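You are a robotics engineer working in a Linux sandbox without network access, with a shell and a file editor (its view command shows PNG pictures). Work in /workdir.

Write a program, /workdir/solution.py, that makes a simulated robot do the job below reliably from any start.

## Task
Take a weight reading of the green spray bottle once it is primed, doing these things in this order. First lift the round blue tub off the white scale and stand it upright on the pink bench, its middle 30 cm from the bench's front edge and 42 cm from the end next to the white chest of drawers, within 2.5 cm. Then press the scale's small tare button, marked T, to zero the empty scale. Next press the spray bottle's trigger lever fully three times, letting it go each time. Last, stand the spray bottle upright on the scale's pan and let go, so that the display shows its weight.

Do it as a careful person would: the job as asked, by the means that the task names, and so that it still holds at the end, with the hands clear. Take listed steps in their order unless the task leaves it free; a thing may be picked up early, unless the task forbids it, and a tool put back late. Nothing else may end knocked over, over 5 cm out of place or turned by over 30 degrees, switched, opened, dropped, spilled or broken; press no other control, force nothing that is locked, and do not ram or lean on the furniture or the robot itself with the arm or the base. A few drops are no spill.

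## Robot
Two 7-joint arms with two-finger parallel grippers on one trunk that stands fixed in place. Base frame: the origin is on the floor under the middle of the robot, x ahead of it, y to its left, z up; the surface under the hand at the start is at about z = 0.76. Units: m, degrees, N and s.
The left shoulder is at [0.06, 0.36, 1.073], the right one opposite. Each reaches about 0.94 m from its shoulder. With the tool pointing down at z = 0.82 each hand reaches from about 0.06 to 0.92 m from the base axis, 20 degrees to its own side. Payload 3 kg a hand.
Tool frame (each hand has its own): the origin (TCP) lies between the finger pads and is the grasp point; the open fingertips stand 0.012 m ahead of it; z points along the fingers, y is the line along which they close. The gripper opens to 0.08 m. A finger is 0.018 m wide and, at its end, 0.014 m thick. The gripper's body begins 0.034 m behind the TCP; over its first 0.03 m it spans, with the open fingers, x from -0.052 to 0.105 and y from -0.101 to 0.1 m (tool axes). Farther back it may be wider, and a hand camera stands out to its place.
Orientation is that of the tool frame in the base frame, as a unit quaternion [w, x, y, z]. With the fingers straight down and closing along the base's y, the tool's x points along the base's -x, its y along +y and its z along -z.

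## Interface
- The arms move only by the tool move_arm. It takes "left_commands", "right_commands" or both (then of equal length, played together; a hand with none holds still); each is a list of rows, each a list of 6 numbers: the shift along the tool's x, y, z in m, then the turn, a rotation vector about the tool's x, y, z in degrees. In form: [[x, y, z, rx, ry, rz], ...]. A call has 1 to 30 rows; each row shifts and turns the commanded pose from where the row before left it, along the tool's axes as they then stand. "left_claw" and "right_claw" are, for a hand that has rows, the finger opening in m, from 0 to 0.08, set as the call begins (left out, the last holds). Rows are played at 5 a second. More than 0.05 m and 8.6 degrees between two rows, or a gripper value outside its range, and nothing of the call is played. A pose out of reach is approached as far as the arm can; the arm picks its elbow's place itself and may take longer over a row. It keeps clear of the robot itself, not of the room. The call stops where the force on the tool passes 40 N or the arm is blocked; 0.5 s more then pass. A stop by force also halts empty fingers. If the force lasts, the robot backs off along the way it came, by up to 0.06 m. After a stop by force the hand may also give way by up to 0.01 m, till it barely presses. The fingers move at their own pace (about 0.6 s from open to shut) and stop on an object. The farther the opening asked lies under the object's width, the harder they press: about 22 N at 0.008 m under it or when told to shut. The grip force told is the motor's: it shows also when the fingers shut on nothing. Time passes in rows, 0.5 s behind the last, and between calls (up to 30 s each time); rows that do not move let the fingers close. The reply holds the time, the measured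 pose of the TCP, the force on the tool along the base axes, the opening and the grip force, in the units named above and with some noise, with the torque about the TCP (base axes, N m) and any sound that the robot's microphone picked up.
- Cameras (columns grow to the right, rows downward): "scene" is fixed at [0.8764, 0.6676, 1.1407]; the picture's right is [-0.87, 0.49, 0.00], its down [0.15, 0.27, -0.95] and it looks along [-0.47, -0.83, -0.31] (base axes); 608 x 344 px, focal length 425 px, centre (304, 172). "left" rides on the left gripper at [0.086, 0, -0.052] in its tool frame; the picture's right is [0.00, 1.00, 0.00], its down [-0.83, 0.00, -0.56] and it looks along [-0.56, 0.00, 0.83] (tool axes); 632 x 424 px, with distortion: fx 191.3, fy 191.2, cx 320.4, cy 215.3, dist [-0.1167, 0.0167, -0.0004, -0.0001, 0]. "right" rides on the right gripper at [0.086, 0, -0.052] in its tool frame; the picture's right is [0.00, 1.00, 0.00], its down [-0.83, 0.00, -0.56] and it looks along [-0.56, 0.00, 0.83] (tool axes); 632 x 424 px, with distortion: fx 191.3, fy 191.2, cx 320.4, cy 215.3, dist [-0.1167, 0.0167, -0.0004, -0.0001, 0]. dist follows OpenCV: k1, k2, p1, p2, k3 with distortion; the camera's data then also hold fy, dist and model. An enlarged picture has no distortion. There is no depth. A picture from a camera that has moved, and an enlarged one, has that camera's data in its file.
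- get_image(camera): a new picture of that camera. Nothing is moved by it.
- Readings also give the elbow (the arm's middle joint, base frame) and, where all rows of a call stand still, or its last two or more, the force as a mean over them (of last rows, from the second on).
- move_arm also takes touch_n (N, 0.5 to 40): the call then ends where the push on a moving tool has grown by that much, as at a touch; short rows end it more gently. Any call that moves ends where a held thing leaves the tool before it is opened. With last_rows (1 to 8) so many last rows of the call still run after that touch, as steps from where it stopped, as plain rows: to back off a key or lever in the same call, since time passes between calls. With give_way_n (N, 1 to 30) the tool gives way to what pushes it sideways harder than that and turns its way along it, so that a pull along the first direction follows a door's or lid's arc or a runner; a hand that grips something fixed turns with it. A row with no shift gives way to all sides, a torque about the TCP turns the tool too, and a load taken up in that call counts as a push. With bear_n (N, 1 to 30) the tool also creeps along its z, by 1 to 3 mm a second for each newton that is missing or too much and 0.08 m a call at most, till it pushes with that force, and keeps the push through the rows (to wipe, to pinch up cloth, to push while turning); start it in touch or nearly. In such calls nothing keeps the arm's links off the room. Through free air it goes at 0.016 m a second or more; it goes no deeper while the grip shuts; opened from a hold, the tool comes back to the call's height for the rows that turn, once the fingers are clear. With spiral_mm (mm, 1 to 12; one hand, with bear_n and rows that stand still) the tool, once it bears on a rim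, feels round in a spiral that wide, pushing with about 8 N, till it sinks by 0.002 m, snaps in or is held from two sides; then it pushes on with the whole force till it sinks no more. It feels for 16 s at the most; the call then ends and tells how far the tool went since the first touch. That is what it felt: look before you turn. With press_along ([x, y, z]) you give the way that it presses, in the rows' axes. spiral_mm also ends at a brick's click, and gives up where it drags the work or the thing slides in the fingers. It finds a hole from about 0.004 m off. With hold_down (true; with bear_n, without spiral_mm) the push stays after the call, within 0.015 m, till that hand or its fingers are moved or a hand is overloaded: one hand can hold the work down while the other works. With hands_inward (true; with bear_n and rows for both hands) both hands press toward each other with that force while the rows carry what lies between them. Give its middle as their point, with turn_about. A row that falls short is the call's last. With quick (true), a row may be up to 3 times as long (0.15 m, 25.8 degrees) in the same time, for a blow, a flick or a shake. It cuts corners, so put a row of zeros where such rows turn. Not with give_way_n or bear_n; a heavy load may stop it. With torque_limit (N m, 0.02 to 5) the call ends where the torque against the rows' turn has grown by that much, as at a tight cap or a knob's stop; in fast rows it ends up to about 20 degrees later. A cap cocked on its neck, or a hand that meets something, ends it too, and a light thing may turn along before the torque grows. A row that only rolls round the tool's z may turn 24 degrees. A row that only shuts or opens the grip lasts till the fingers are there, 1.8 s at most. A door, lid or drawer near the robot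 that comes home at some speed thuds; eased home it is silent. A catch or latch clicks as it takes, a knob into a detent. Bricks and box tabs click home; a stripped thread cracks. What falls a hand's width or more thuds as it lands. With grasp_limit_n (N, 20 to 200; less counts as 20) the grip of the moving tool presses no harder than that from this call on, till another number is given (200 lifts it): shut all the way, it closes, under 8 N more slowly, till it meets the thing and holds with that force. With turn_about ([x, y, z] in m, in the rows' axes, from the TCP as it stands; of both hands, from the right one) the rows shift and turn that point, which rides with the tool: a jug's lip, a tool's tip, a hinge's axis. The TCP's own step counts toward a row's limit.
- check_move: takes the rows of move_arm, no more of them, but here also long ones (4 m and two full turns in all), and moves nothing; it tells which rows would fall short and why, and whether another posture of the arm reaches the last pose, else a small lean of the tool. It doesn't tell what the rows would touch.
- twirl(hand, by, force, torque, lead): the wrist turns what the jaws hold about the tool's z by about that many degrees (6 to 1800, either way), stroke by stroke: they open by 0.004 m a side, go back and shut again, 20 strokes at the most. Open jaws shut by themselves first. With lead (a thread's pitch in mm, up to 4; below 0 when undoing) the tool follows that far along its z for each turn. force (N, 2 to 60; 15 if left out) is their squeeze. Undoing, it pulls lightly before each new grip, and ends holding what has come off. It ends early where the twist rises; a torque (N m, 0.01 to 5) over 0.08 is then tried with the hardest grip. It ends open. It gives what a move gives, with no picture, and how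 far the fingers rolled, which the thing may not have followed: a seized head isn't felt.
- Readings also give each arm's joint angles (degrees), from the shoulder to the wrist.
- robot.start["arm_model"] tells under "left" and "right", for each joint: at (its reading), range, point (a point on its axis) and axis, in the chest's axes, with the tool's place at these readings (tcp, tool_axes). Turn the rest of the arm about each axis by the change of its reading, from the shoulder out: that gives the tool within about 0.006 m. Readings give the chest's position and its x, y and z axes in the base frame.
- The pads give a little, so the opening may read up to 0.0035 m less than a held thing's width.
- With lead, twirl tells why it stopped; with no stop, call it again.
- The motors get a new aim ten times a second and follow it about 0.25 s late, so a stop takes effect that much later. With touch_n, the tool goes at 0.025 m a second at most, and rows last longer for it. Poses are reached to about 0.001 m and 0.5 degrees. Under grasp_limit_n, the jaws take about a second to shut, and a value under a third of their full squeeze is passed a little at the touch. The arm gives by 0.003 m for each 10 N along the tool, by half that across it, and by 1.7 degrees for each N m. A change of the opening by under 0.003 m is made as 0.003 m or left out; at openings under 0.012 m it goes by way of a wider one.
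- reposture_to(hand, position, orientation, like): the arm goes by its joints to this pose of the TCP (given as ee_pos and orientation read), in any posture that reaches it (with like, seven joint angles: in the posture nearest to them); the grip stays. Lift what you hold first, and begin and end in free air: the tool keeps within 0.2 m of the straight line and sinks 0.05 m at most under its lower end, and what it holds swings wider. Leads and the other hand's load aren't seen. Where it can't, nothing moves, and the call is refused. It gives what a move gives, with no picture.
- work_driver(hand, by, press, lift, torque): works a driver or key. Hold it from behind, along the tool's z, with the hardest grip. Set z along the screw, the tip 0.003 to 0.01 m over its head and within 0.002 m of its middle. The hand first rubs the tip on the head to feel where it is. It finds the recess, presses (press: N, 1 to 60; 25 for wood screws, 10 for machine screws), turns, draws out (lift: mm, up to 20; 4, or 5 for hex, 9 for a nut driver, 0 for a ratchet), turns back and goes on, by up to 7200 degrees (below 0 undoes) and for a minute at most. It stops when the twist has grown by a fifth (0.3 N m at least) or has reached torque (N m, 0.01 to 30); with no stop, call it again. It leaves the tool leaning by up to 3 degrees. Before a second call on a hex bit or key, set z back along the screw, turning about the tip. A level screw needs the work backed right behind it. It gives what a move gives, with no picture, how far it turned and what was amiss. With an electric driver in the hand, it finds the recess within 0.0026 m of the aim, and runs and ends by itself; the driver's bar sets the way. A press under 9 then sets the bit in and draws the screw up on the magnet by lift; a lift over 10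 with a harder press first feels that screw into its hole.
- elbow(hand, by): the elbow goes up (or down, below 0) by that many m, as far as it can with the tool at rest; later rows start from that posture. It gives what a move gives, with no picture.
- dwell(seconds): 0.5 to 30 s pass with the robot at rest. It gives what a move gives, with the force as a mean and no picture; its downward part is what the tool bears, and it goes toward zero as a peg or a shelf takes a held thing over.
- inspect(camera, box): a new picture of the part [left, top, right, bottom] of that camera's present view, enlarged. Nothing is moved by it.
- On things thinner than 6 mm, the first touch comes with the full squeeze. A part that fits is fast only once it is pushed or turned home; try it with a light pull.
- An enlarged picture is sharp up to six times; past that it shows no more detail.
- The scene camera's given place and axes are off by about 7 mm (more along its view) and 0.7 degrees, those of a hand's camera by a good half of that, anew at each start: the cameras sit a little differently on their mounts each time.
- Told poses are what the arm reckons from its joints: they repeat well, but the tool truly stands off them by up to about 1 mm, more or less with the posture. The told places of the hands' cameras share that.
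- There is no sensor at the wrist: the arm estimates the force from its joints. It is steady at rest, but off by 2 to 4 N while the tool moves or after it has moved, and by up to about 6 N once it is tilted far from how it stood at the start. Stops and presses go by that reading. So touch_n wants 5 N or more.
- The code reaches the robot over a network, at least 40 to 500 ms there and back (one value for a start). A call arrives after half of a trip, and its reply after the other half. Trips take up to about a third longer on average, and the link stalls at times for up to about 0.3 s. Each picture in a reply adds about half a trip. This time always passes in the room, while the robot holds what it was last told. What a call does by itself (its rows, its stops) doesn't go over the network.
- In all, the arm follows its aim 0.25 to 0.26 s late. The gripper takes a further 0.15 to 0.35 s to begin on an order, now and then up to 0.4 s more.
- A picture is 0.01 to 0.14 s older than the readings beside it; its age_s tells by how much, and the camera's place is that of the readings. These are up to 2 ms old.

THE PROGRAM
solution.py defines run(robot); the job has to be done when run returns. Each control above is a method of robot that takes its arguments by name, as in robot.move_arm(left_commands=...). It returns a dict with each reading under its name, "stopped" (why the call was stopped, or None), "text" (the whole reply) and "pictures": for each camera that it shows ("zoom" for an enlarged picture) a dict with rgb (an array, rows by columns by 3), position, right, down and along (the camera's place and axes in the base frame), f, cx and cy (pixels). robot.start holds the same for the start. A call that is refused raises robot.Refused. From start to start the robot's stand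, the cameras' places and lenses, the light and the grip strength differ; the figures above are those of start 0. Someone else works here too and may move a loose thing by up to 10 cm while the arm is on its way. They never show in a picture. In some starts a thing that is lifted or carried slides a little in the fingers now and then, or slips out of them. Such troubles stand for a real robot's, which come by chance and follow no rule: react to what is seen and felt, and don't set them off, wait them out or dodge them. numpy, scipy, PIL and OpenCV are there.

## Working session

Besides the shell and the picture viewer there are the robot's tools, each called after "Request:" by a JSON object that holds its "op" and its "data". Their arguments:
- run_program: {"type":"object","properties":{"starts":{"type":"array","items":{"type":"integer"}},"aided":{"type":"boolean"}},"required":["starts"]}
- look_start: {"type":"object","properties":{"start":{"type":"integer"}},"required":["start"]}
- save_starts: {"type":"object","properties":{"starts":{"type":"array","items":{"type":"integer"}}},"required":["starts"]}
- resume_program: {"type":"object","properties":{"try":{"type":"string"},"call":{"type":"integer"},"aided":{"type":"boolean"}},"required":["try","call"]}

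Start 0 reads:
t: 0.0
left_ee_pos: [0.5069, 0.2758, 1.0706]
left_orientation: [0.001, -0.001, 1.0, -0.001]
left_contact_force: [0.0, 0.0, 0.0]
left_ft_torque: [0.0, 0.0, 0.0]
left_grip_width: 0.08
left_grasp_force: 0.0
left_joint angles: [4.6, -15.9, 5.7, 136.1, 1.9, 59.7, 9.3]
left_elbow: [0.0522, 0.3521, 1.3991]
right_ee_pos: [0.6505, -0.1803, 1.0827]
right_orientation: [0.0, 0.0, 1.0, 0.0]
right_contact_force: [0.0, 0.0, 0.0]
right_ft_torque: [0.0, 0.0, 0.0]
right_grip_width: 0.08
right_grasp_force: 0.1
right_joint angles: [13.0, 11.6, 4.3, 101.8, -0.9, 66.6, 17.5]
right_elbow: [0.199, -0.3221, 1.3661]
chest position: [-0.0001, 0.0001, 1.073]
chest axes: [[1.0, 0.0004, 0.0], [-0.0004, 1.0, 0.0], [0.0, 0.0, 1.0]]
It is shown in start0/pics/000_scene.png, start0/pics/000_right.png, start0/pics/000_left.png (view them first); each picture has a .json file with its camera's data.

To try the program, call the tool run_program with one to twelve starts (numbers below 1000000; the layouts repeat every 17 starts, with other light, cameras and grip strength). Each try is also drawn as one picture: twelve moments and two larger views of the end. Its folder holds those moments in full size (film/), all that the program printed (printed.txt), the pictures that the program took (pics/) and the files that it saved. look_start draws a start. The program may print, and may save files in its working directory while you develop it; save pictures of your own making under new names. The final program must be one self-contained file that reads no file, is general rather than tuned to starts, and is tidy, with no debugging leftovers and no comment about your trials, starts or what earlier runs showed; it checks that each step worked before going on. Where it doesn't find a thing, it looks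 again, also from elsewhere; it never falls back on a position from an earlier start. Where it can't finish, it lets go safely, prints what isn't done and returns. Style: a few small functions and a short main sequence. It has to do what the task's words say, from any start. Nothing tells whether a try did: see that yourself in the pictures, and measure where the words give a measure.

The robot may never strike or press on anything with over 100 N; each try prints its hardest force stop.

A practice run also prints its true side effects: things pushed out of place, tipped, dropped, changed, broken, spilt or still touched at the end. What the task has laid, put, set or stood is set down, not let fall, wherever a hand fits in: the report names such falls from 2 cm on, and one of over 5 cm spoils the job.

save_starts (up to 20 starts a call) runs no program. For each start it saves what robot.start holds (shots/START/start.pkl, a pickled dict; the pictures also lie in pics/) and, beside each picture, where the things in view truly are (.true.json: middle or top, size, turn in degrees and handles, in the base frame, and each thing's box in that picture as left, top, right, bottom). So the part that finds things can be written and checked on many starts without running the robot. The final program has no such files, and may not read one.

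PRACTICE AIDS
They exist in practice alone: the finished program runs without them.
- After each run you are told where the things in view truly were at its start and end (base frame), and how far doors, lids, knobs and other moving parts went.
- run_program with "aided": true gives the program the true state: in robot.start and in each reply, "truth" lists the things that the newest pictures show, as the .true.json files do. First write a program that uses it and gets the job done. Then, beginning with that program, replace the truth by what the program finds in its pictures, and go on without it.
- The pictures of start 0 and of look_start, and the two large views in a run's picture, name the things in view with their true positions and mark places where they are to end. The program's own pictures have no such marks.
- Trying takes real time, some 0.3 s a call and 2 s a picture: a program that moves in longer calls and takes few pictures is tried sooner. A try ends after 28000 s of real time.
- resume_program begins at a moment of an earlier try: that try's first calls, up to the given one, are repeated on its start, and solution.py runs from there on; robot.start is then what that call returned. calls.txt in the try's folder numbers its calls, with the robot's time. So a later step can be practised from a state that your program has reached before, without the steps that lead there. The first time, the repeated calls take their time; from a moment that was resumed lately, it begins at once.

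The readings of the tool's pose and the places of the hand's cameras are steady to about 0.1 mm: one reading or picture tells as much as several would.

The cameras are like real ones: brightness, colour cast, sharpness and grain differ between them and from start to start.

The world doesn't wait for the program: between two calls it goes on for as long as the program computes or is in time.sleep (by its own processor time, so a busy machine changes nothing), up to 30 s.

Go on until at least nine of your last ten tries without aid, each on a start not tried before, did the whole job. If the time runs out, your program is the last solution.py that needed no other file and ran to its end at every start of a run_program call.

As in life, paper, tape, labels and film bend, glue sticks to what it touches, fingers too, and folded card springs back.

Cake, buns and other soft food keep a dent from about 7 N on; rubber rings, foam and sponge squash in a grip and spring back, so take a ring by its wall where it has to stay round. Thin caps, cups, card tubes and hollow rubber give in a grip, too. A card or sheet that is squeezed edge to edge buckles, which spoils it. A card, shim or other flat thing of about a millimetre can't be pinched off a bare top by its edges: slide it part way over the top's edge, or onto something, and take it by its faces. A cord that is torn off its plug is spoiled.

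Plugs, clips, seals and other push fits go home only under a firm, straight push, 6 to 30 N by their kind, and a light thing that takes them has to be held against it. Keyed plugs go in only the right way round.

```bash
cd /workdir; ls -laR . | head -50; cat start0/pics/*.json; nproc; free -g; python3 -c "import cv2, scipy, numpy; print(cv2.__version__, scipy.__version__, numpy.__version__)"
```

```text
.:
total 16
drwxr-xr-x  4 agent agent 4096 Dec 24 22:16 .
drwxr-xr-x 22 root  root  4096 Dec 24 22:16 ..
drwxr-xr-x  2 agent agent 4096 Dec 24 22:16 pics
drwxr-xr-x  3 agent agent 4096 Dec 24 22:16 start0

./pics:
total 8
drwxr-xr-x 2 agent agent 4096 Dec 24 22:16 .
drwxr-xr-x 4 agent agent 4096 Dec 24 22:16 ..

./start0:
total 12
drwxr-xr-x 3 agent agent 4096 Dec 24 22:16 .
drwxr-xr-x 4 agent agent 4096 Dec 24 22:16 ..
drwxr-xr-x 2 agent agent 4096 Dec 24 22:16 pics

./start0/pics:
total 1072
drwxr-xr-x 2 agent agent   4096 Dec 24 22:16 .
drwxr-xr-x 3 agent agent   4096 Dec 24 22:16 ..
-rw-r--r-- 1 agent agent    276 Jan  1  1970 000_left.json
-rw-r--r-- 1 agent agent 364067 Jan  1  1970 000_left.png
-rw-r--r-- 1 agent agent    275 Jan  1  1970 000_right.json
-rw-r--r-- 1 agent agent 338523 Jan  1  1970 000_right.png
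-rw-r--r-- 1 agent agent    197 Jan  1  1970 000_scene.json
-rw-r--r-- 1 agent agent 371878 Jan  1  1970 000_scene.png
{"position": [0.4205, 0.2757, 1.1227], "right": [-0.0014, 1.0, -0.0008], "down": [0.8263, 0.0016, 0.5632], "along": [0.5632, 0.0002, -0.8263], "f": 191.3, "cx": 320.4, "cy": 215.3, "fy": 191.2, "dist": [-0.1167, 0.0167, -0.0004, -0.0001, 0], "model": "radial", "age_s": 0.046}{"position": [0.5641, -0.1796, 1.1344], "right": [0.0001, 1.0, 0.0003], "down": [0.8271, -0.0003, 0.5621], "along": [0.5621, 0.0003, -0.8271], "f": 191.3, "cx": 320.4, "cy": 215.3, "fy": 191.2, "dist": [-0.1167, 0.0167, -0.0004, -0.0001, 0], "model": "radial", "age_s": 0.04}{"position": [0.8764, 0.6676, 1.1407], "right": [-0.8698, 0.4935, 0.0], "down": [0.1545, 0.2724, -0.9497], "along": [-0.4686, -0.826, -0.3132], "f": 425.0, "cx": 304.0, "cy": 172.0, "age_s": 0.037}2
               total        used        free      shared  buff/cache   available
Mem:               3           0           3           0           0           3
Swap:              0           0           0
4.12.0 1.16.1 2.3.5
```

View /workdir/start0/pics/000_scene.png

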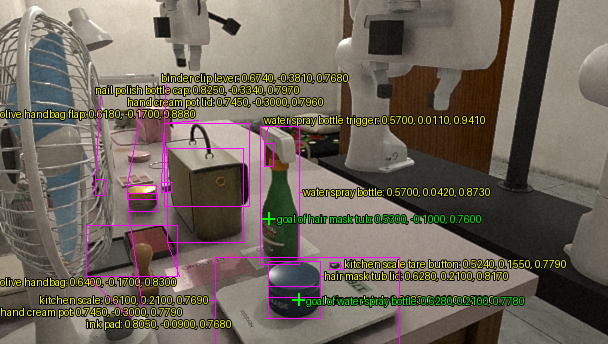

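View /workdir/start0/pics/000_left.png

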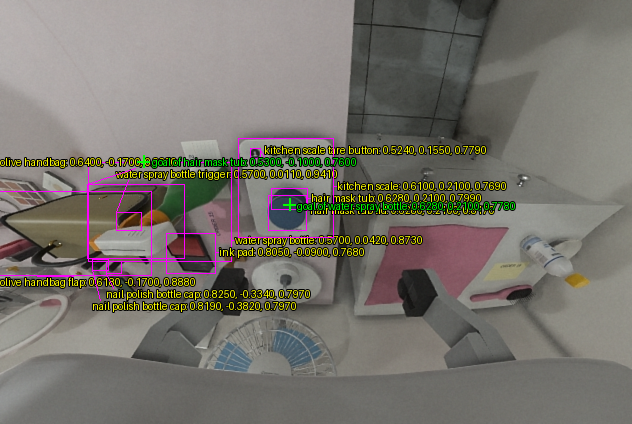

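View /workdir/start0/pics/000_right.png

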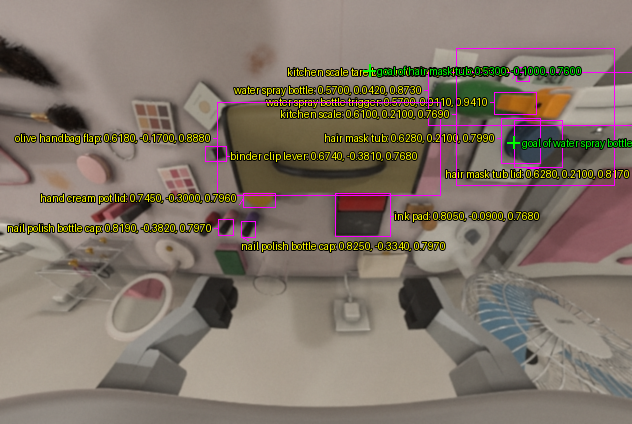

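Request:
{"op": "save_starts", "data": {"starts": [0,1,2,3,4,5,6,7,8,9,10,11,12,13,14,15,16]}}

```text
shots/0: start.pkl, pics/000_scene.true.json, pics/000_right.true.json, pics/000_left.true.json
shots/1: start.pkl, pics/000_scene.true.json, pics/000_right.true.json, pics/000_left.true.json
shots/2: start.pkl, pics/000_scene.true.json, pics/000_right.true.json, pics/000_left.true.json
shots/3: start.pkl, pics/000_scene.true.json, pics/000_right.true.json, pics/000_left.true.json
shots/4: start.pkl, pics/000_scene.true.json, pics/000_right.true.json, pics/000_left.true.json
shots/5: start.pkl, pics/000_scene.true.json, pics/000_right.true.json, pics/000_left.true.json
shots/6: start.pkl, pics/000_scene.true.json, pics/000_right.true.json, pics/000_left.true.json
shots/7: start.pkl, pics/000_scene.true.json, pics/000_right.true.json, pics/000_left.true.json
shots/8: start.pkl, pics/000_scene.true.json, pics/000_right.true.json, pics/000_left.true.json
shots/9: start.pkl, pics/000_scene.true.json, pics/000_right.true.json, pics/000_left.true.json
shots/10: start.pkl, pics/000_scene.true.json, pics/000_right.true.json, pics/000_left.true.json
shots/11: start.pkl, pics/000_scene.true.json, pics/000_right.true.json, pics/000_left.true.json
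shots/12: start.pkl, pics/000_scene.true.json, pics/000_right.true.json, pics/000_left.true.json
shots/13: start.pkl, pics/000_scene.true.json, pics/000_right.true.json, pics/000_left.true.json
shots/14: start.pkl, pics/000_scene.true.json, pics/000_right.true.json, pics/000_left.true.json
shots/15: start.pkl, pics/000_scene.true.json, pics/000_right.true.json, pics/000_left.true.json
shots/16: start.pkl, pics/000_scene.true.json, pics/000_right.true.json, pics/000_left.true.json
```

```bash
cd /workdir; ls -R shots | head -30; ls pics | head
```

```text
shots:
0
1
10
11
12
13
14
15
16
2
3
4
5
6
7
8
9

shots/0:
pics
start.pkl

shots/0/pics:
000_left.json
000_left.png
000_left.true.json
000_right.json
000_right.png
000_right.true.json
```

```bash
cd /workdir; cat shots/0/pics/000_scene.true.json; echo; cat shots/0/pics/000_left.true.json | head -c 3000; echo; python3 -c "
import pickle
d=pickle.load(open('shots/0/start.pkl','rb'))
for k,v in d.items():
    if k=='pictures':
        for c,p in v.items(): print(c,{a:(b if a!='rgb' else b.shape) for a,b in p.items()})
    else: print(k,v)
"
```

```text
{"time_s": 0.0, "things": [{"name": "hair mask tub", "centre": [0.628, 0.21, 0.799], "size": [0.072, 0.072, 0.041], "yaw": 90.0, "tilt": 0, "foot_top_z": [0.778, 0.819], "box": [268, 286, 320, 318]}, {"name": "packing bench", "top": [0.75, -0.43, 0.76], "size": [1.46, 0.53], "yaw": 90.0}, {"name": "kitchen scale tare button", "centre": [0.524, 0.155, 0.779], "handles": [[0.524, 0.155, 0.781]], "moves": "slides", "axis": [0.0, 0.0, -1.0], "now": -0.0, "shut_open": [0.0, 0.002], "box": [329, 262, 340, 269]}, {"name": "water spray bottle trigger", "centre": [0.57, 0.011, 0.941], "handles": [[0.57, 0.004, 0.935]], "moves": "turns", "axis": [1.0, 0.0, 0.0], "pivot": [0.57, 0.015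, 0.963], "now": -0.0, "shut_open": [0.0, 20.0], "box": [264, 143, 273, 166]}, {"name": "water spray bottle", "centre": [0.57, 0.042, 0.873], "size": [0.099, 0.052, 0.225], "yaw": 90.0, "tilt": 0, "foot_top_z": [0.76, 0.985], "box": [260, 126, 299, 264]}, {"name": "kitchen scale pan", "top": [0.628, 0.21, 0.778], "size": [0.146, 0.14], "yaw": -90.0}, {"name": "olive handbag flap", "centre": [0.618, -0.17, 0.888], "handles": [[0.581, -0.17, 0.825]], "moves": "turns", "axis": [0.0, 1.0, 0.0], "pivot": [0.689, -0.17, 0.903], "now": -0.0, "shut_open": [0.0, 150.0], "box": [164, 123, 249, 206]}, {"name": "olive handbag", "centre": [0.64, -0.17, 0.83], "size": [0.235, 0.095, 0.14], "yaw": -90.0, "tilt": 0, "foot_top_z": [0.76, 0.9], "box": [167, 148, 243, 242]}, {"name": "hair mask tub lid", "centre": [0.628, 0.21, 0.817], "size": [0.072, 0.072, 0.012], "yaw": 90.0, "tilt": 0, "foot_top_z": [0.811, 0.823], "box": [268, 261, 320, 297]}, {"name": "hand cream pot lid", "centre": [0.745, -0.3, 0.796], "size": [0.06, 0.06, 0.012], "yaw": -90.0, "tilt": 0, "foot_top_z": [0.79, 0.802], "box": [127, 185, 156, 199]}, {"name": "kitchen scale", "centre": [0.61, 0.21, 0.769], "size": [0.17, 0.22, 0.018], "yaw": -90.0, "tilt": 0, "foot_top_z": [0.76, 0.778], "box": [215, 257, 399, 344]}, {"name": "hand cream pot", "centre": [0.745, -0.3, 0.779], "size": [0.06, 0.06, 0.038], "yaw": -90.0, "tilt": 0, "foot_top_z": [0.76, 0.798], "box": [128, 193, 157, 211]}, {"name": "ink pad", "centre": [0.805, -0.09, 0.768], "size": [0.11, 0.144, 0.016], "yaw": -90.0, "tilt": 0, "foot_top_z": [0.76, 0.776], "box": [86, 225, 177, 276]}, {"name": "nail polish bottle cap", "centre": [0.825, -0.334, 0.797], "size": [0.019, 0.019, 0.059], "yaw": -90.0, "tilt": 0, "foot_top_z": [0.767, 0.826], "box": [95, 179, 105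, 195]}, {"name": "binder clip lever", "centre": [0.674, -0.381, 0.768], "handles": [[0.677, -0.396, 0.774]], "moves": "turns", "axis": [0.98, 0.17, 0.0], "pivot": [0.675, -0.385, 0.767], "now": -0.0, "shut_open": [0.0, 41.0], "box": [161, 182, 171, 192]}, {"name": "nail polish bottle cap", "centre": [0.819, -0.382, 0.797], "size": [0.019, 0.019, 0.059], "yaw": -90.0, "tilt": 0, "foot_top_z": [0.767, 0.826]}]}
{"time_s": 0.0, "things": [{"name": "hair mask tub", "centre": [0.628, 0.21, 0.799], "size": [0.072, 0.072, 0.041], "yaw": 90.0, "tilt": 0, "foot_top_z": [0.778, 0.819], "box": [271, 188, 307, 209]}, {"name": "packing bench", "top": [0.75, -0.43, 0.76], "size": [1.46, 0.53], "yaw": 90.0}, {"name": "kitchen scale tare button", "centre": [0.524, 0.155, 0.779], "handles": [[0.524, 0.155, 0.781]], "moves": "slides", "axis": [0.0, 0.0, -1.0], "now": -0.0, "shut_open": [0.0, 0.002], "box": [250, 148, 260, 158]}, {"name": "water spray bottle trigger", "centre": [0.57, 0.011, 0.941], "handles": [[0.57, 0.004, 0.935]], "moves": "turns", "axis": [1.0, 0.0, 0.0], "pivot": [0.57, 0.015, 0.963], "now": -0.0, "shut_open": [0.0, 20.0], "box": [116, 212, 141, 230]}, {"name": "water spray bottle", "centre": [0.57, 0.042, 0.873], "size": [0.099, 0.052, 0.225], "yaw": 90.0, "tilt": 0, "foot_top_z": [0.76, 0.985], "box": [88, 162, 231, 261]}, {"name": "kitchen scale pan", "top": [0.628, 0.21, 0.778], "size": [0.146, 0.14], "yaw": -90.0}, {"name": "olive handbag flap", "centre": [0.618, -0.17, 0.888], "handles": [[0.581, -0.17, 0.825]], "moves": "turns", "axis": [0.0, 1.0, 0.0], "pivot": [0.689, -0.17, 0.903], "now": -0.0, "shut_open": [0.0, 150.0], "box": [-4, 191, 151, 275]}, {"name": "olive handbag", "centre": [0.64, -0.17, 0.83], "size": [0.235, 0.095, 0.14], "yaw": -90.0, "tilt":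 0, "foot_top_z": [0.76, 0.9], "box": [87, 184, 184, 258]}, {"name": "hair mask tub lid", "centre": [0.628, 0.21, 0.817], "size": [0.072, 0.072, 0.012], "yaw": 90.0, "tilt": 0, "foot_top_z": [0.811, 0.823], "box": [268, 195, 306, 230]}, {"name": "hand cream pot lid", "centre": [0.745, -0.3, 0.796], "size": [0.06, 0.06, 0.012], "yaw": -90.0, "tilt": 0, "foot_top_z": [0.79, 0.802]}, {"name": "kitchen scale", "centre": [0.61, 0.21, 0.769], "size": [0.17, 0.22, 0.018], "yaw": -90.0, "tilt": 0, "foot_top_z": [0.76, 0.778], "box": [238, 138, 333, 237]}, {"name": "hand cream pot", "centre": [0.745, -0.3, 0.779], "size": [0.06, 0.06, 0.038], "yaw": -90.0, "tilt": 0, "foot_top_z": [0.76, 0.798]}, {"name": "ink pad", "centre": [0.805, -0.09, 0.768], "size": [0.11, 0.144, 0.016], "yaw": -90.0, "tilt": 0, "foot_top_z": [0.76, 0.776], "box": [166, 233, 215, 273]}, {"name": "nail polish bottle cap", "centre": [0.825, -0.334, 0.797], "size": [0.019, 0.019, 0.059], "yaw": -90.0, "tilt": 0, "foot_top_z": [0.767, 0.826], "box": [106, 261, 121, 273]}, {"name": "binder clip lever", "centre": [0.674, -0.381, 0.768], "handles": [[0.677, -0.396, 0.774]], "moves": "turns", "axis": [0.98, 0.17, 0.0], "pivot": [0.675, -0.385, 0.767], "now": -0.0, "shut_open": [0.0, 41.0]}, {"name": "nail polish bottle cap", "centre": [0.819, -0.382, 0.797], "size": [0.019, 0.019, 0.059], "yaw": -90.0, "tilt": 0, "foot_top_z": [0.767, 0.826], "box": [92, 259, 108, 270]}]}
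stopped None
text t: 0.0
left_ee_pos: [0.5069, 0.2758, 1.0706]
left_orientation: [0.001, -0.001, 1.0, -0.001]
left_contact_force: [0.0, 0.0, 0.0]
left_ft_torque: [0.0, 0.0, 0.0]
left_grip_width: 0.08
left_grasp_force: 0.0
left_joint angles: [4.6, -15.9, 5.7, 136.1, 1.9, 59.7, 9.3]
left_elbow: [0.0522, 0.3521, 1.3991]
right_ee_pos: [0.6505, -0.1803, 1.0827]
right_orientation: [0.0, 0.0, 1.0, 0.0]
right_contact_force: [0.0, 0.0, 0.0]
right_ft_torque: [0.0, 0.0, 0.0]
right_grip_width: 0.08
right_grasp_force: 0.1
right_joint angles: [13.0, 11.6, 4.3, 101.8, -0.9, 66.6, 17.5]
right_elbow: [0.199, -0.3221, 1.3661]
chest position: [-0.0001, 0.0001, 1.073]
chest axes: [[1.0, 0.0004, 0.0], [-0.0004, 1.0, 0.0], [0.0, 0.0, 1.0]]
t 0.0
left_ee_pos [0.5069, 0.2758, 1.0706]
left_orientation [0.001, -0.001, 1.0, -0.001]
left_contact_force [0.0, 0.0, 0.0]
left_ft_torque [0.0, 0.0, 0.0]
left_grip_width 0.08
left_grasp_force 0.0
left_joint angles [4.6, -15.9, 5.7, 136.1, 1.9, 59.7, 9.3]
left_elbow [0.0522, 0.3521, 1.3991]
right_ee_pos [0.6505, -0.1803, 1.0827]
right_orientation [0.0, 0.0, 1.0, 0.0]
right_contact_force [0.0, 0.0, 0.0]
right_ft_torque [0.0, 0.0, 0.0]
right_grip_width 0.08
right_grasp_force 0.1
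right_joint angles [13.0, 11.6, 4.3, 101.8, -0.9, 66.6, 17.5]
right_elbow [0.199, -0.3221, 1.3661]
chest position [-0.0001, 0.0001, 1.073]
chest axes [[1.0, 0.0004, 0.0], [-0.0004, 1.0, 0.0], [0.0, 0.0, 1.0]]
scene {'position': array([0.8764, 0.6676, 1.1407]), 'right': array([-0.8698,  0.4935,  0.    ]), 'down': array([ 0.1545,  0.2724, -0.9497]), 'along': array([-0.4686, -0.826 , -0.3132]), 'f': 425.0, 'cx': 304.0, 'cy': 172.0, 'age_s': 0.037, 'rgb': (344, 608, 3)}
right {'position': array([ 0.5641, -0.1796,  1.1344]), 'right': array([1.e-04, 1.e+00, 3.e-04]), 'down': array([ 8.271e-01, -3.000e-04,  5.621e-01]), 'along': array([ 5.621e-01,  3.000e-04, -8.271e-01]), 'f': 191.3, 'cx': 320.4, 'cy': 215.3, 'fy': 191.2, 'dist': array([-1.167e-01,  1.670e-02, -4.000e-04, -1.000e-04,  0.000e+00]), 'model': 'radial', 'age_s': 0.04, 'rgb': (424, 632, 3)}
left {'position': array([0.4205, 0.2757, 1.1227]), 'right': array([-1.4e-03,  1.0e+00, -8.0e-04]), 'down': array([0.8263, 0.0016, 0.5632]), 'along': array([ 5.632e-01,  2.000e-04, -8.263e-01]), 'f': 191.3, 'cx': 320.4, 'cy': 215.3, 'fy': 191.2, 'dist': array([-1.167e-01,  1.670e-02, -4.000e-04, -1.000e-04,  0.000e+00]), 'model': 'radial', 'age_s': 0.046, 'rgb': (424, 632, 3)}
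arm_model {'left': {'at': [4.62, -15.88, 5.74, 136.06, 1.86, 59.67, 9.31], 'range': [[-164.0, 164.0], [-99.0, 99.0], [-164.0, 164.0], [6.0, 174.0], [-164.0, 164.0], [-33.0, 179.0], [-209.0, 119.0]], 'point': [[0.06, 0.36, 0.0], [0.06, 0.36, 0.0], [-0.0262, 0.367, 0.3039], [0.0519, 0.3524, 0.3264], [0.4199, 0.2899, 0.2042], [0.4199, 0.2899, 0.2042], [0.5069, 0.2757, 0.0974]], 'axis': [[0.0, 0.0, -1.0], [0.0805, 0.9968, 0.0], [0.2727, -0.022, -0.9619], [0.1761, 0.984, 0.0274], [-0.8527, 0.1386, 0.5037], [0.16, 0.9871, -0.0007], [-0.0014, 0.001, 1.0]], 'slides': [False, False, False, False, False, False, False], 'tcp': [0.507, 0.2756, -0.0026], 'tool_axes': [[-1.0, -0.0018, -0.0014], [-0.0018, 1.0, -0.001], [0.0014, -0.001, -1.0]]}, 'right': {'at': [12.99, 11.56, 4.26, 101.84, -0.94, 66.63, 17.52], 'range': [[-164.0, 164.0], [-99.0, 99.0], [-164.0, 164.0], [6.0, 174.0], [-164.0, 164.0], [-33.0, 179.0], [-209.0, 119.0]], 'point': [[0.06, -0.36, 0.0], [0.06, -0.36, 0.0], [0.1217, -0.3458, 0.3096], [0.1988, -0.3217, 0.2931], [0.5666, -0.2069, 0.2165], [0.5666, -0.2069, 0.2165], [0.6505, -0.1804, 0.1096]], 'axis': [[0.0, 0.0, 1.0], [-0.2247, 0.9744, 0.0], [0.1952, 0.045, 0.9797], [-0.2951, 0.9554, 0.0149], [0.8753, 0.2765, -0.3966], [-0.3013, 0.9535, -0.0001], [0.0001, -0.0001, -1.0]], 'slides': [False, False, False, False, False, False, False], 'tcp': [0.6505, -0.1804, 0.0096], 'tool_axes': [[-1.0, -0.0002, -0.0001], [-0.0002, 1.0, -0.0001], [0.0001, -0.0001, -1.0]]}}
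```

```bash
cd /workdir; mkdir -p my; cat > my/sheet.py <<'E'
import cv2, numpy as np, sys
def sheet(ids,name):
    rows=[]
    for i in ids:
        ims=[cv2.imread(f'shots/{i}/pics/000_{c}.png') for c in ('scene','left','right')]
        ims=[cv2.resize(m,(int(m.shape[1]*424/m.shape[0]),424)) for m in ims]
        r=np.hstack(ims); cv2.putText(r,str(i),(5,30),0,1,(0,255,255),2)
        rows.append(r)
    w=max(r.shape[1] for r in rows)
    rows=[np.pad(r,((0,0),(0,w-r.shape[1]),(0,0))) for r in rows]
    cv2.imwrite(name,np.vstack(rows))
for k in range(6):
    sheet([i for i in range(3*k,3*k+3) if i<17],f'my/s{k}.png')
E
python3 my/sheet.py
```

```text
(no output)
```

View /workdir/my/s0.png

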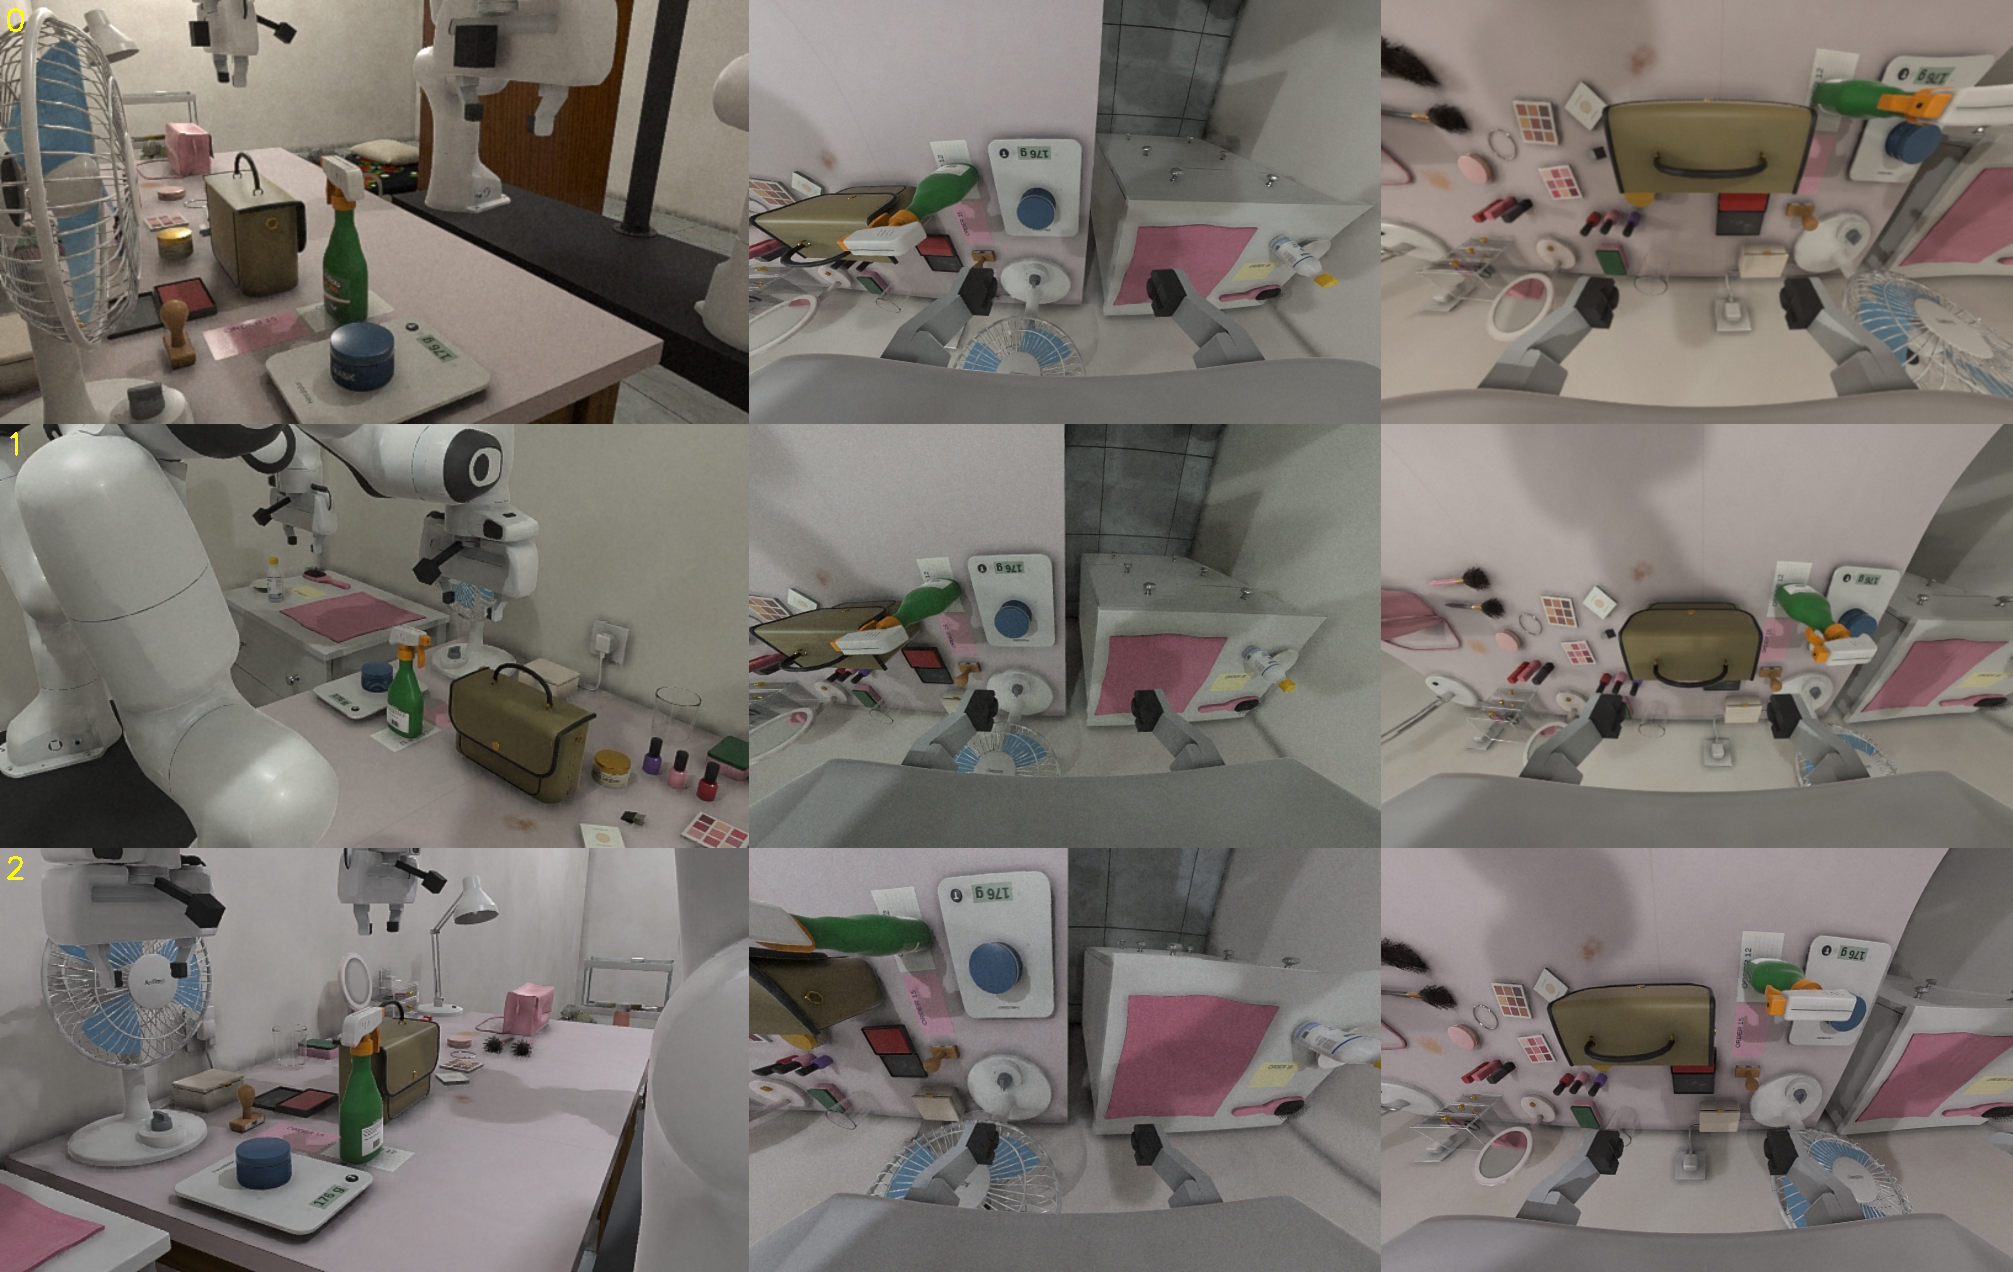

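View /workdir/my/s1.png

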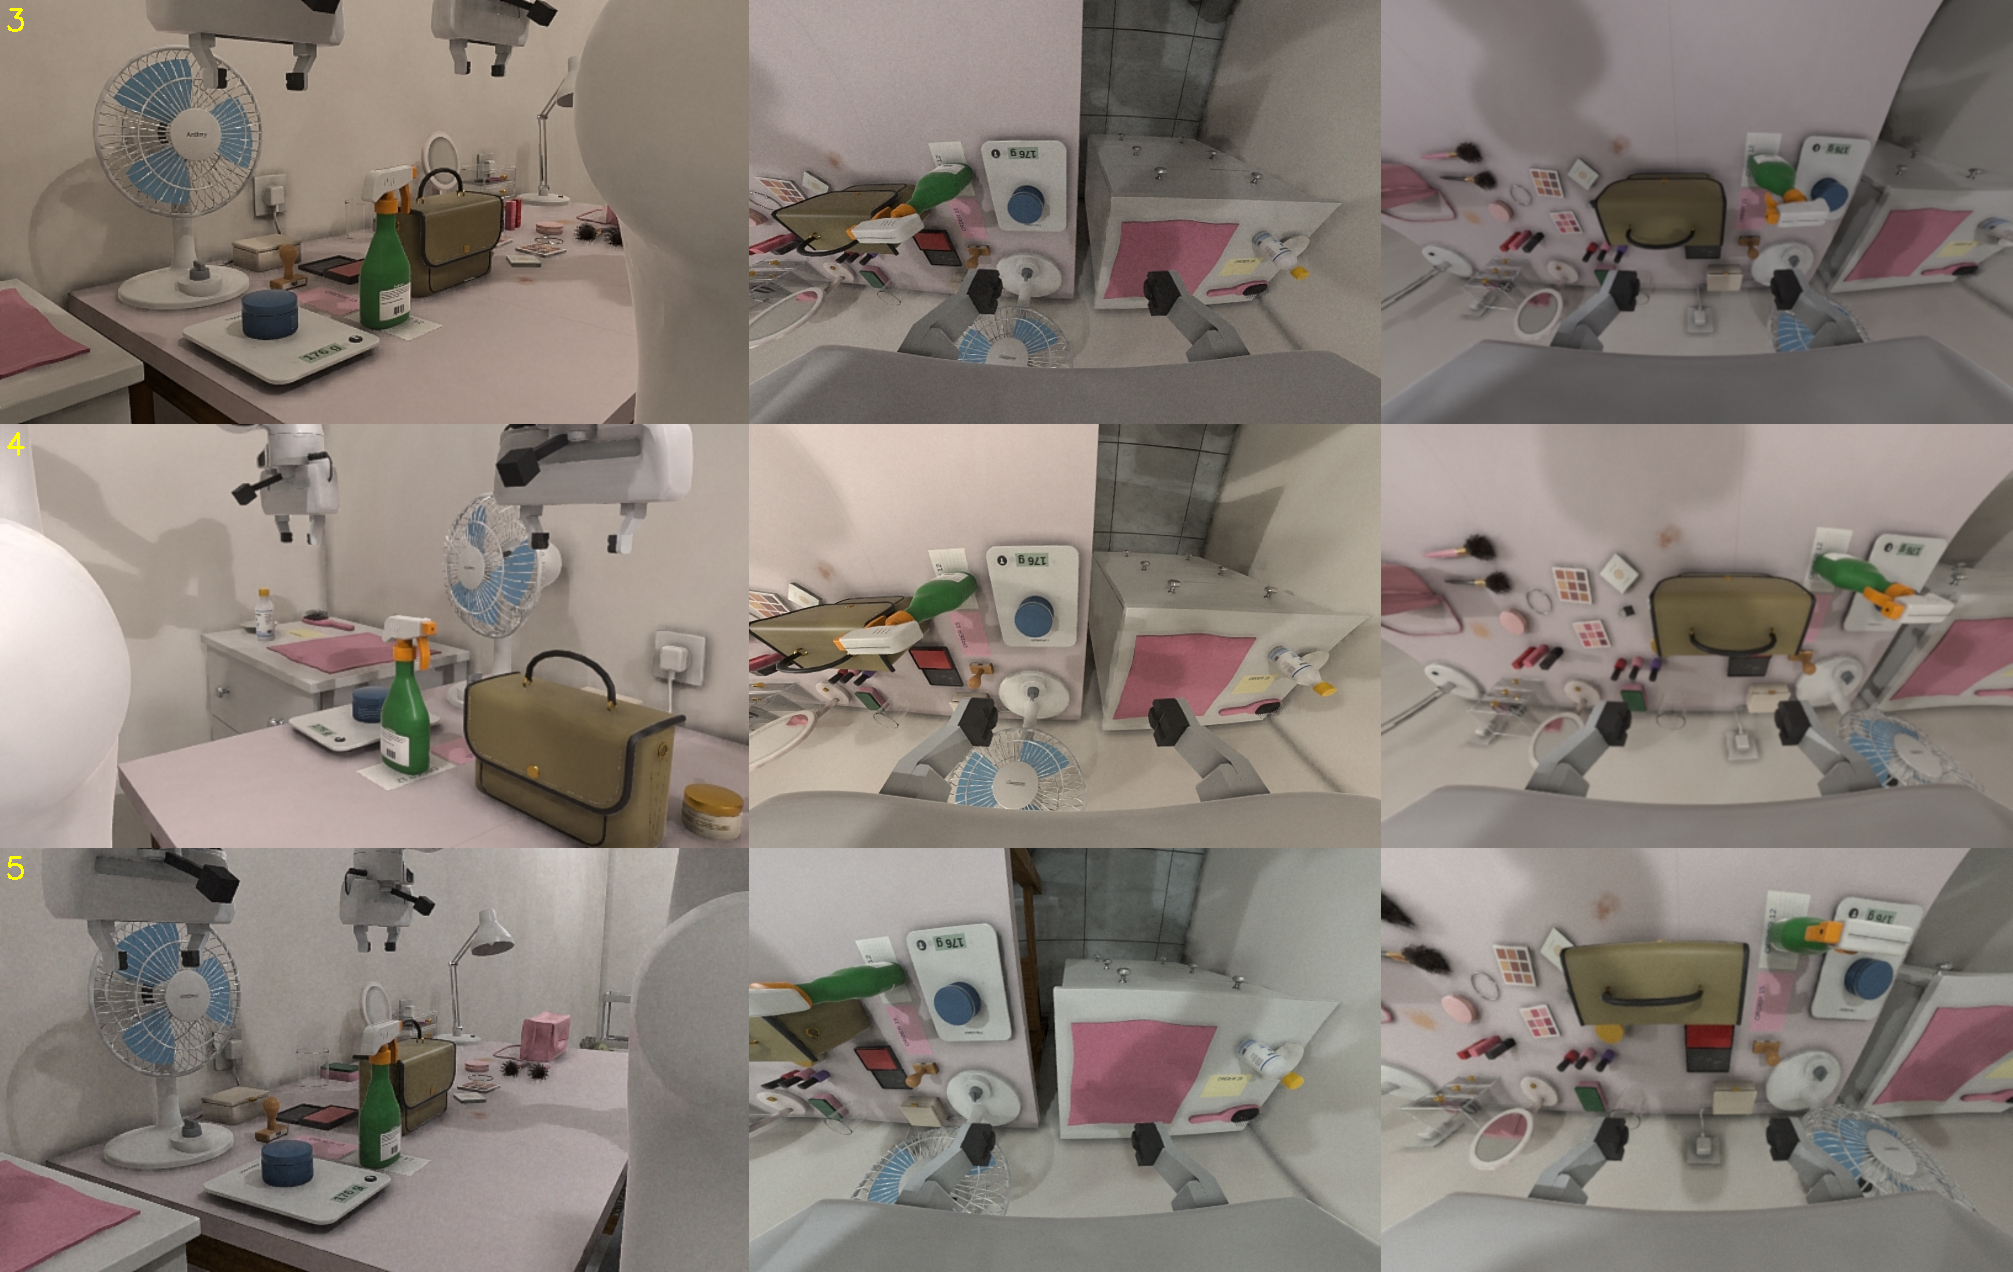

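View /workdir/my/s2.png

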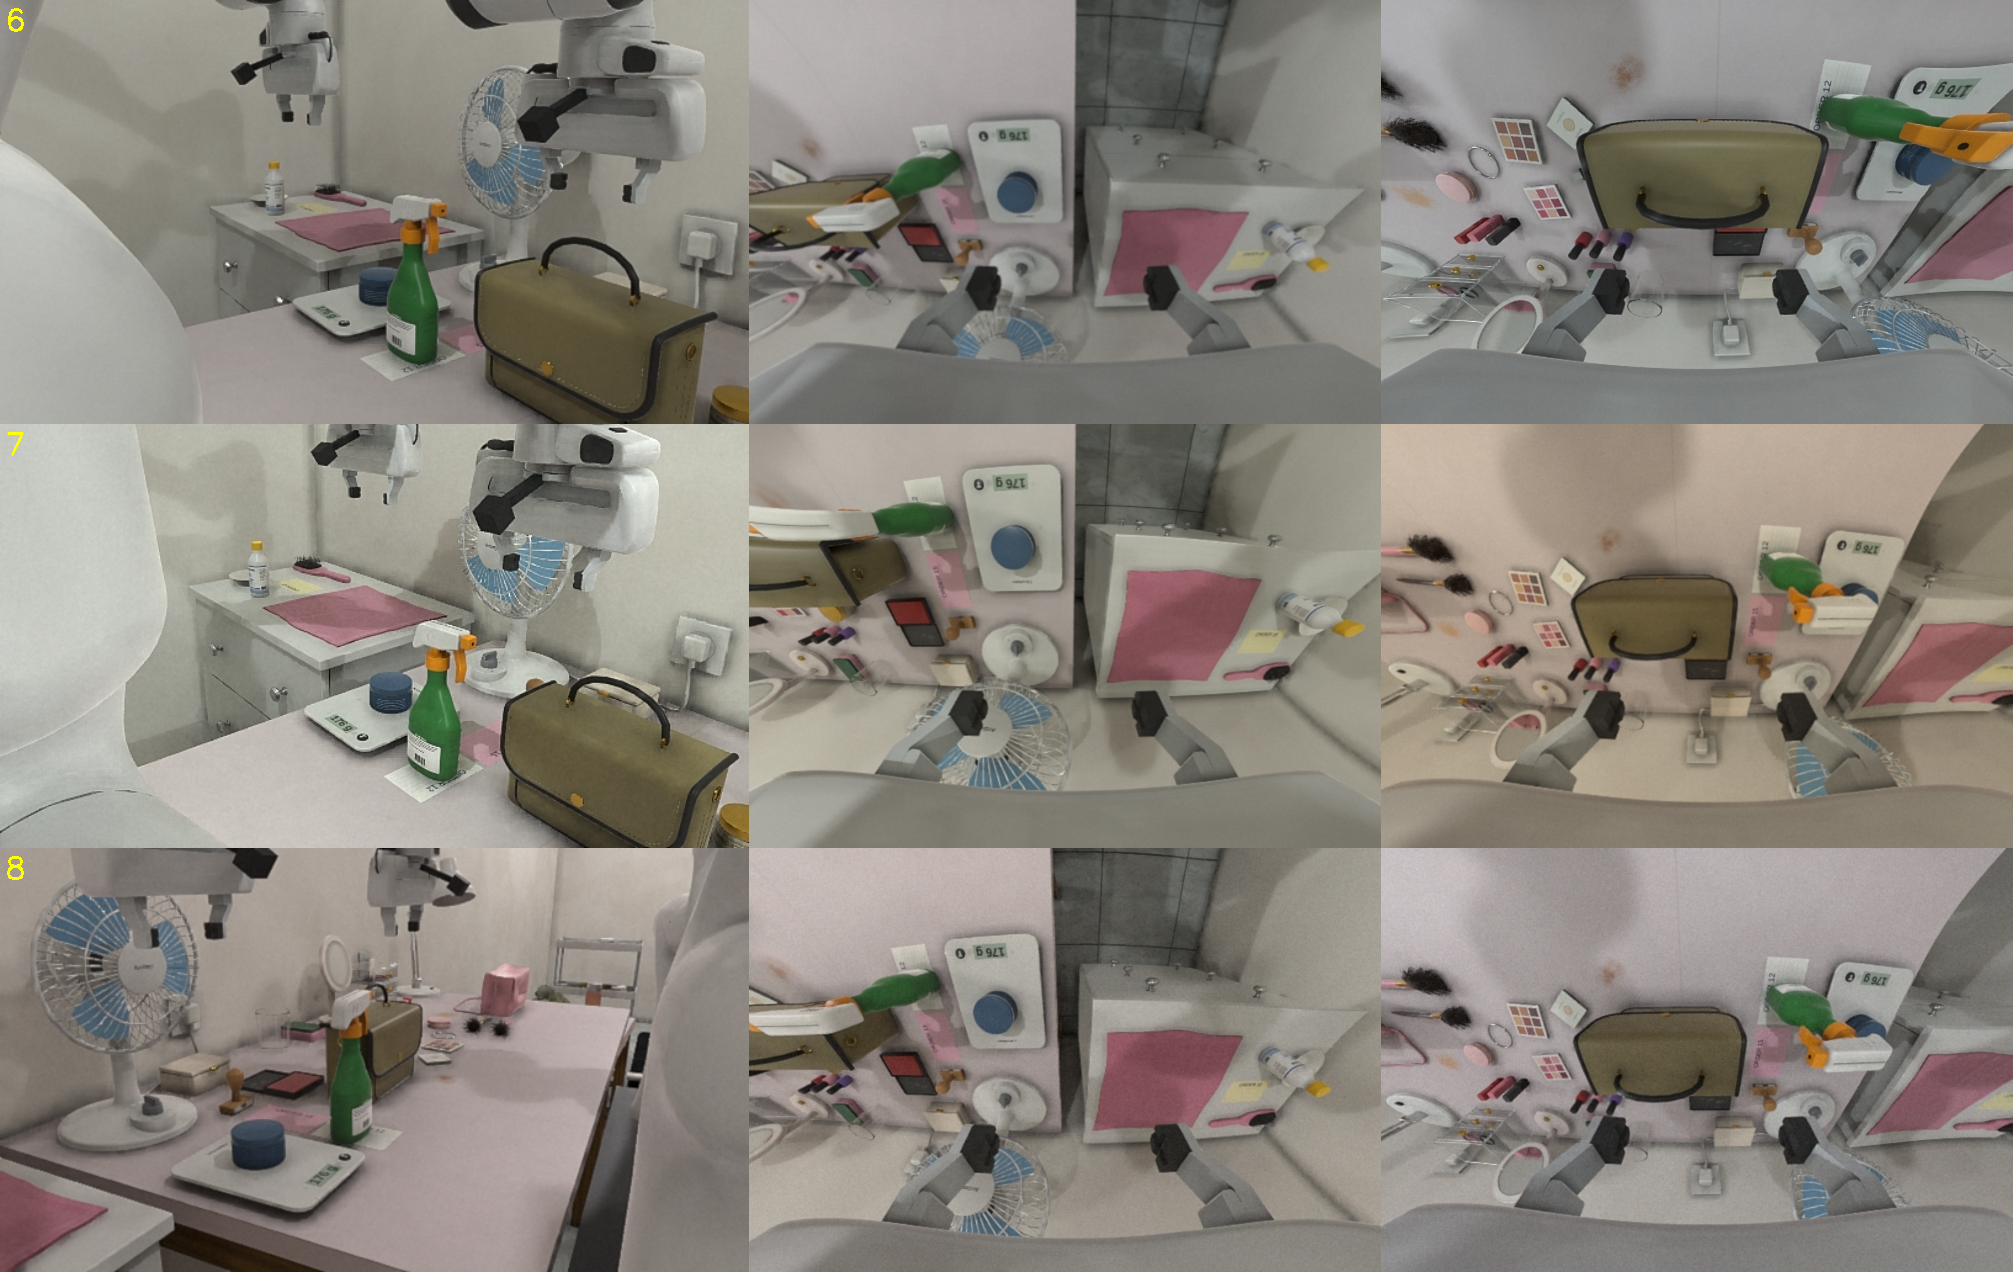

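```bash
cd /workdir; cat > my/tab.py <<'E'
import json,pickle,numpy as np
for i in range(17):
    T={}
    for c in ('scene','left','right'):
        for t in json.load(open(f'shots/{i}/pics/000_{c}.true.json'))['things']:
            T[t['name']]=t
    d=pickle.load(open(f'shots/{i}/start.pkl','rb'))
    print('---',i,'L',d['left_ee_pos'],d['left_orientation'],'R',d['right_ee_pos'], 'chest',d['chest position'], 'f',d['left']['f'],d['left']['rgb'].shape, d['scene']['position'])
    for n in ['packing bench','hair mask tub','kitchen scale','kitchen scale tare button','water spray bottle','water spray bottle trigger','olive handbag']:
        t=T.get(n)
        if t: print('   ',n[:20],t.get('centre',t.get('top')),t.get('size',''),t.get('yaw',''),t.get('handles',''))
E
python3 my/tab.py
```

```text
Traceback (most recent call last):
  File "/workdir/my/tab.py", line 8, in <module>
    print('---',i,'L',d['left_ee_pos'],d['left_orientation'],'R',d['right_ee_pos'], 'chest',d['chest position'], 'f',d['left']['f'],d['left']['rgb'].shape, d['scene']['position'])
                                                                                                                     ~^^^^^^^^
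KeyError: 'left'
```

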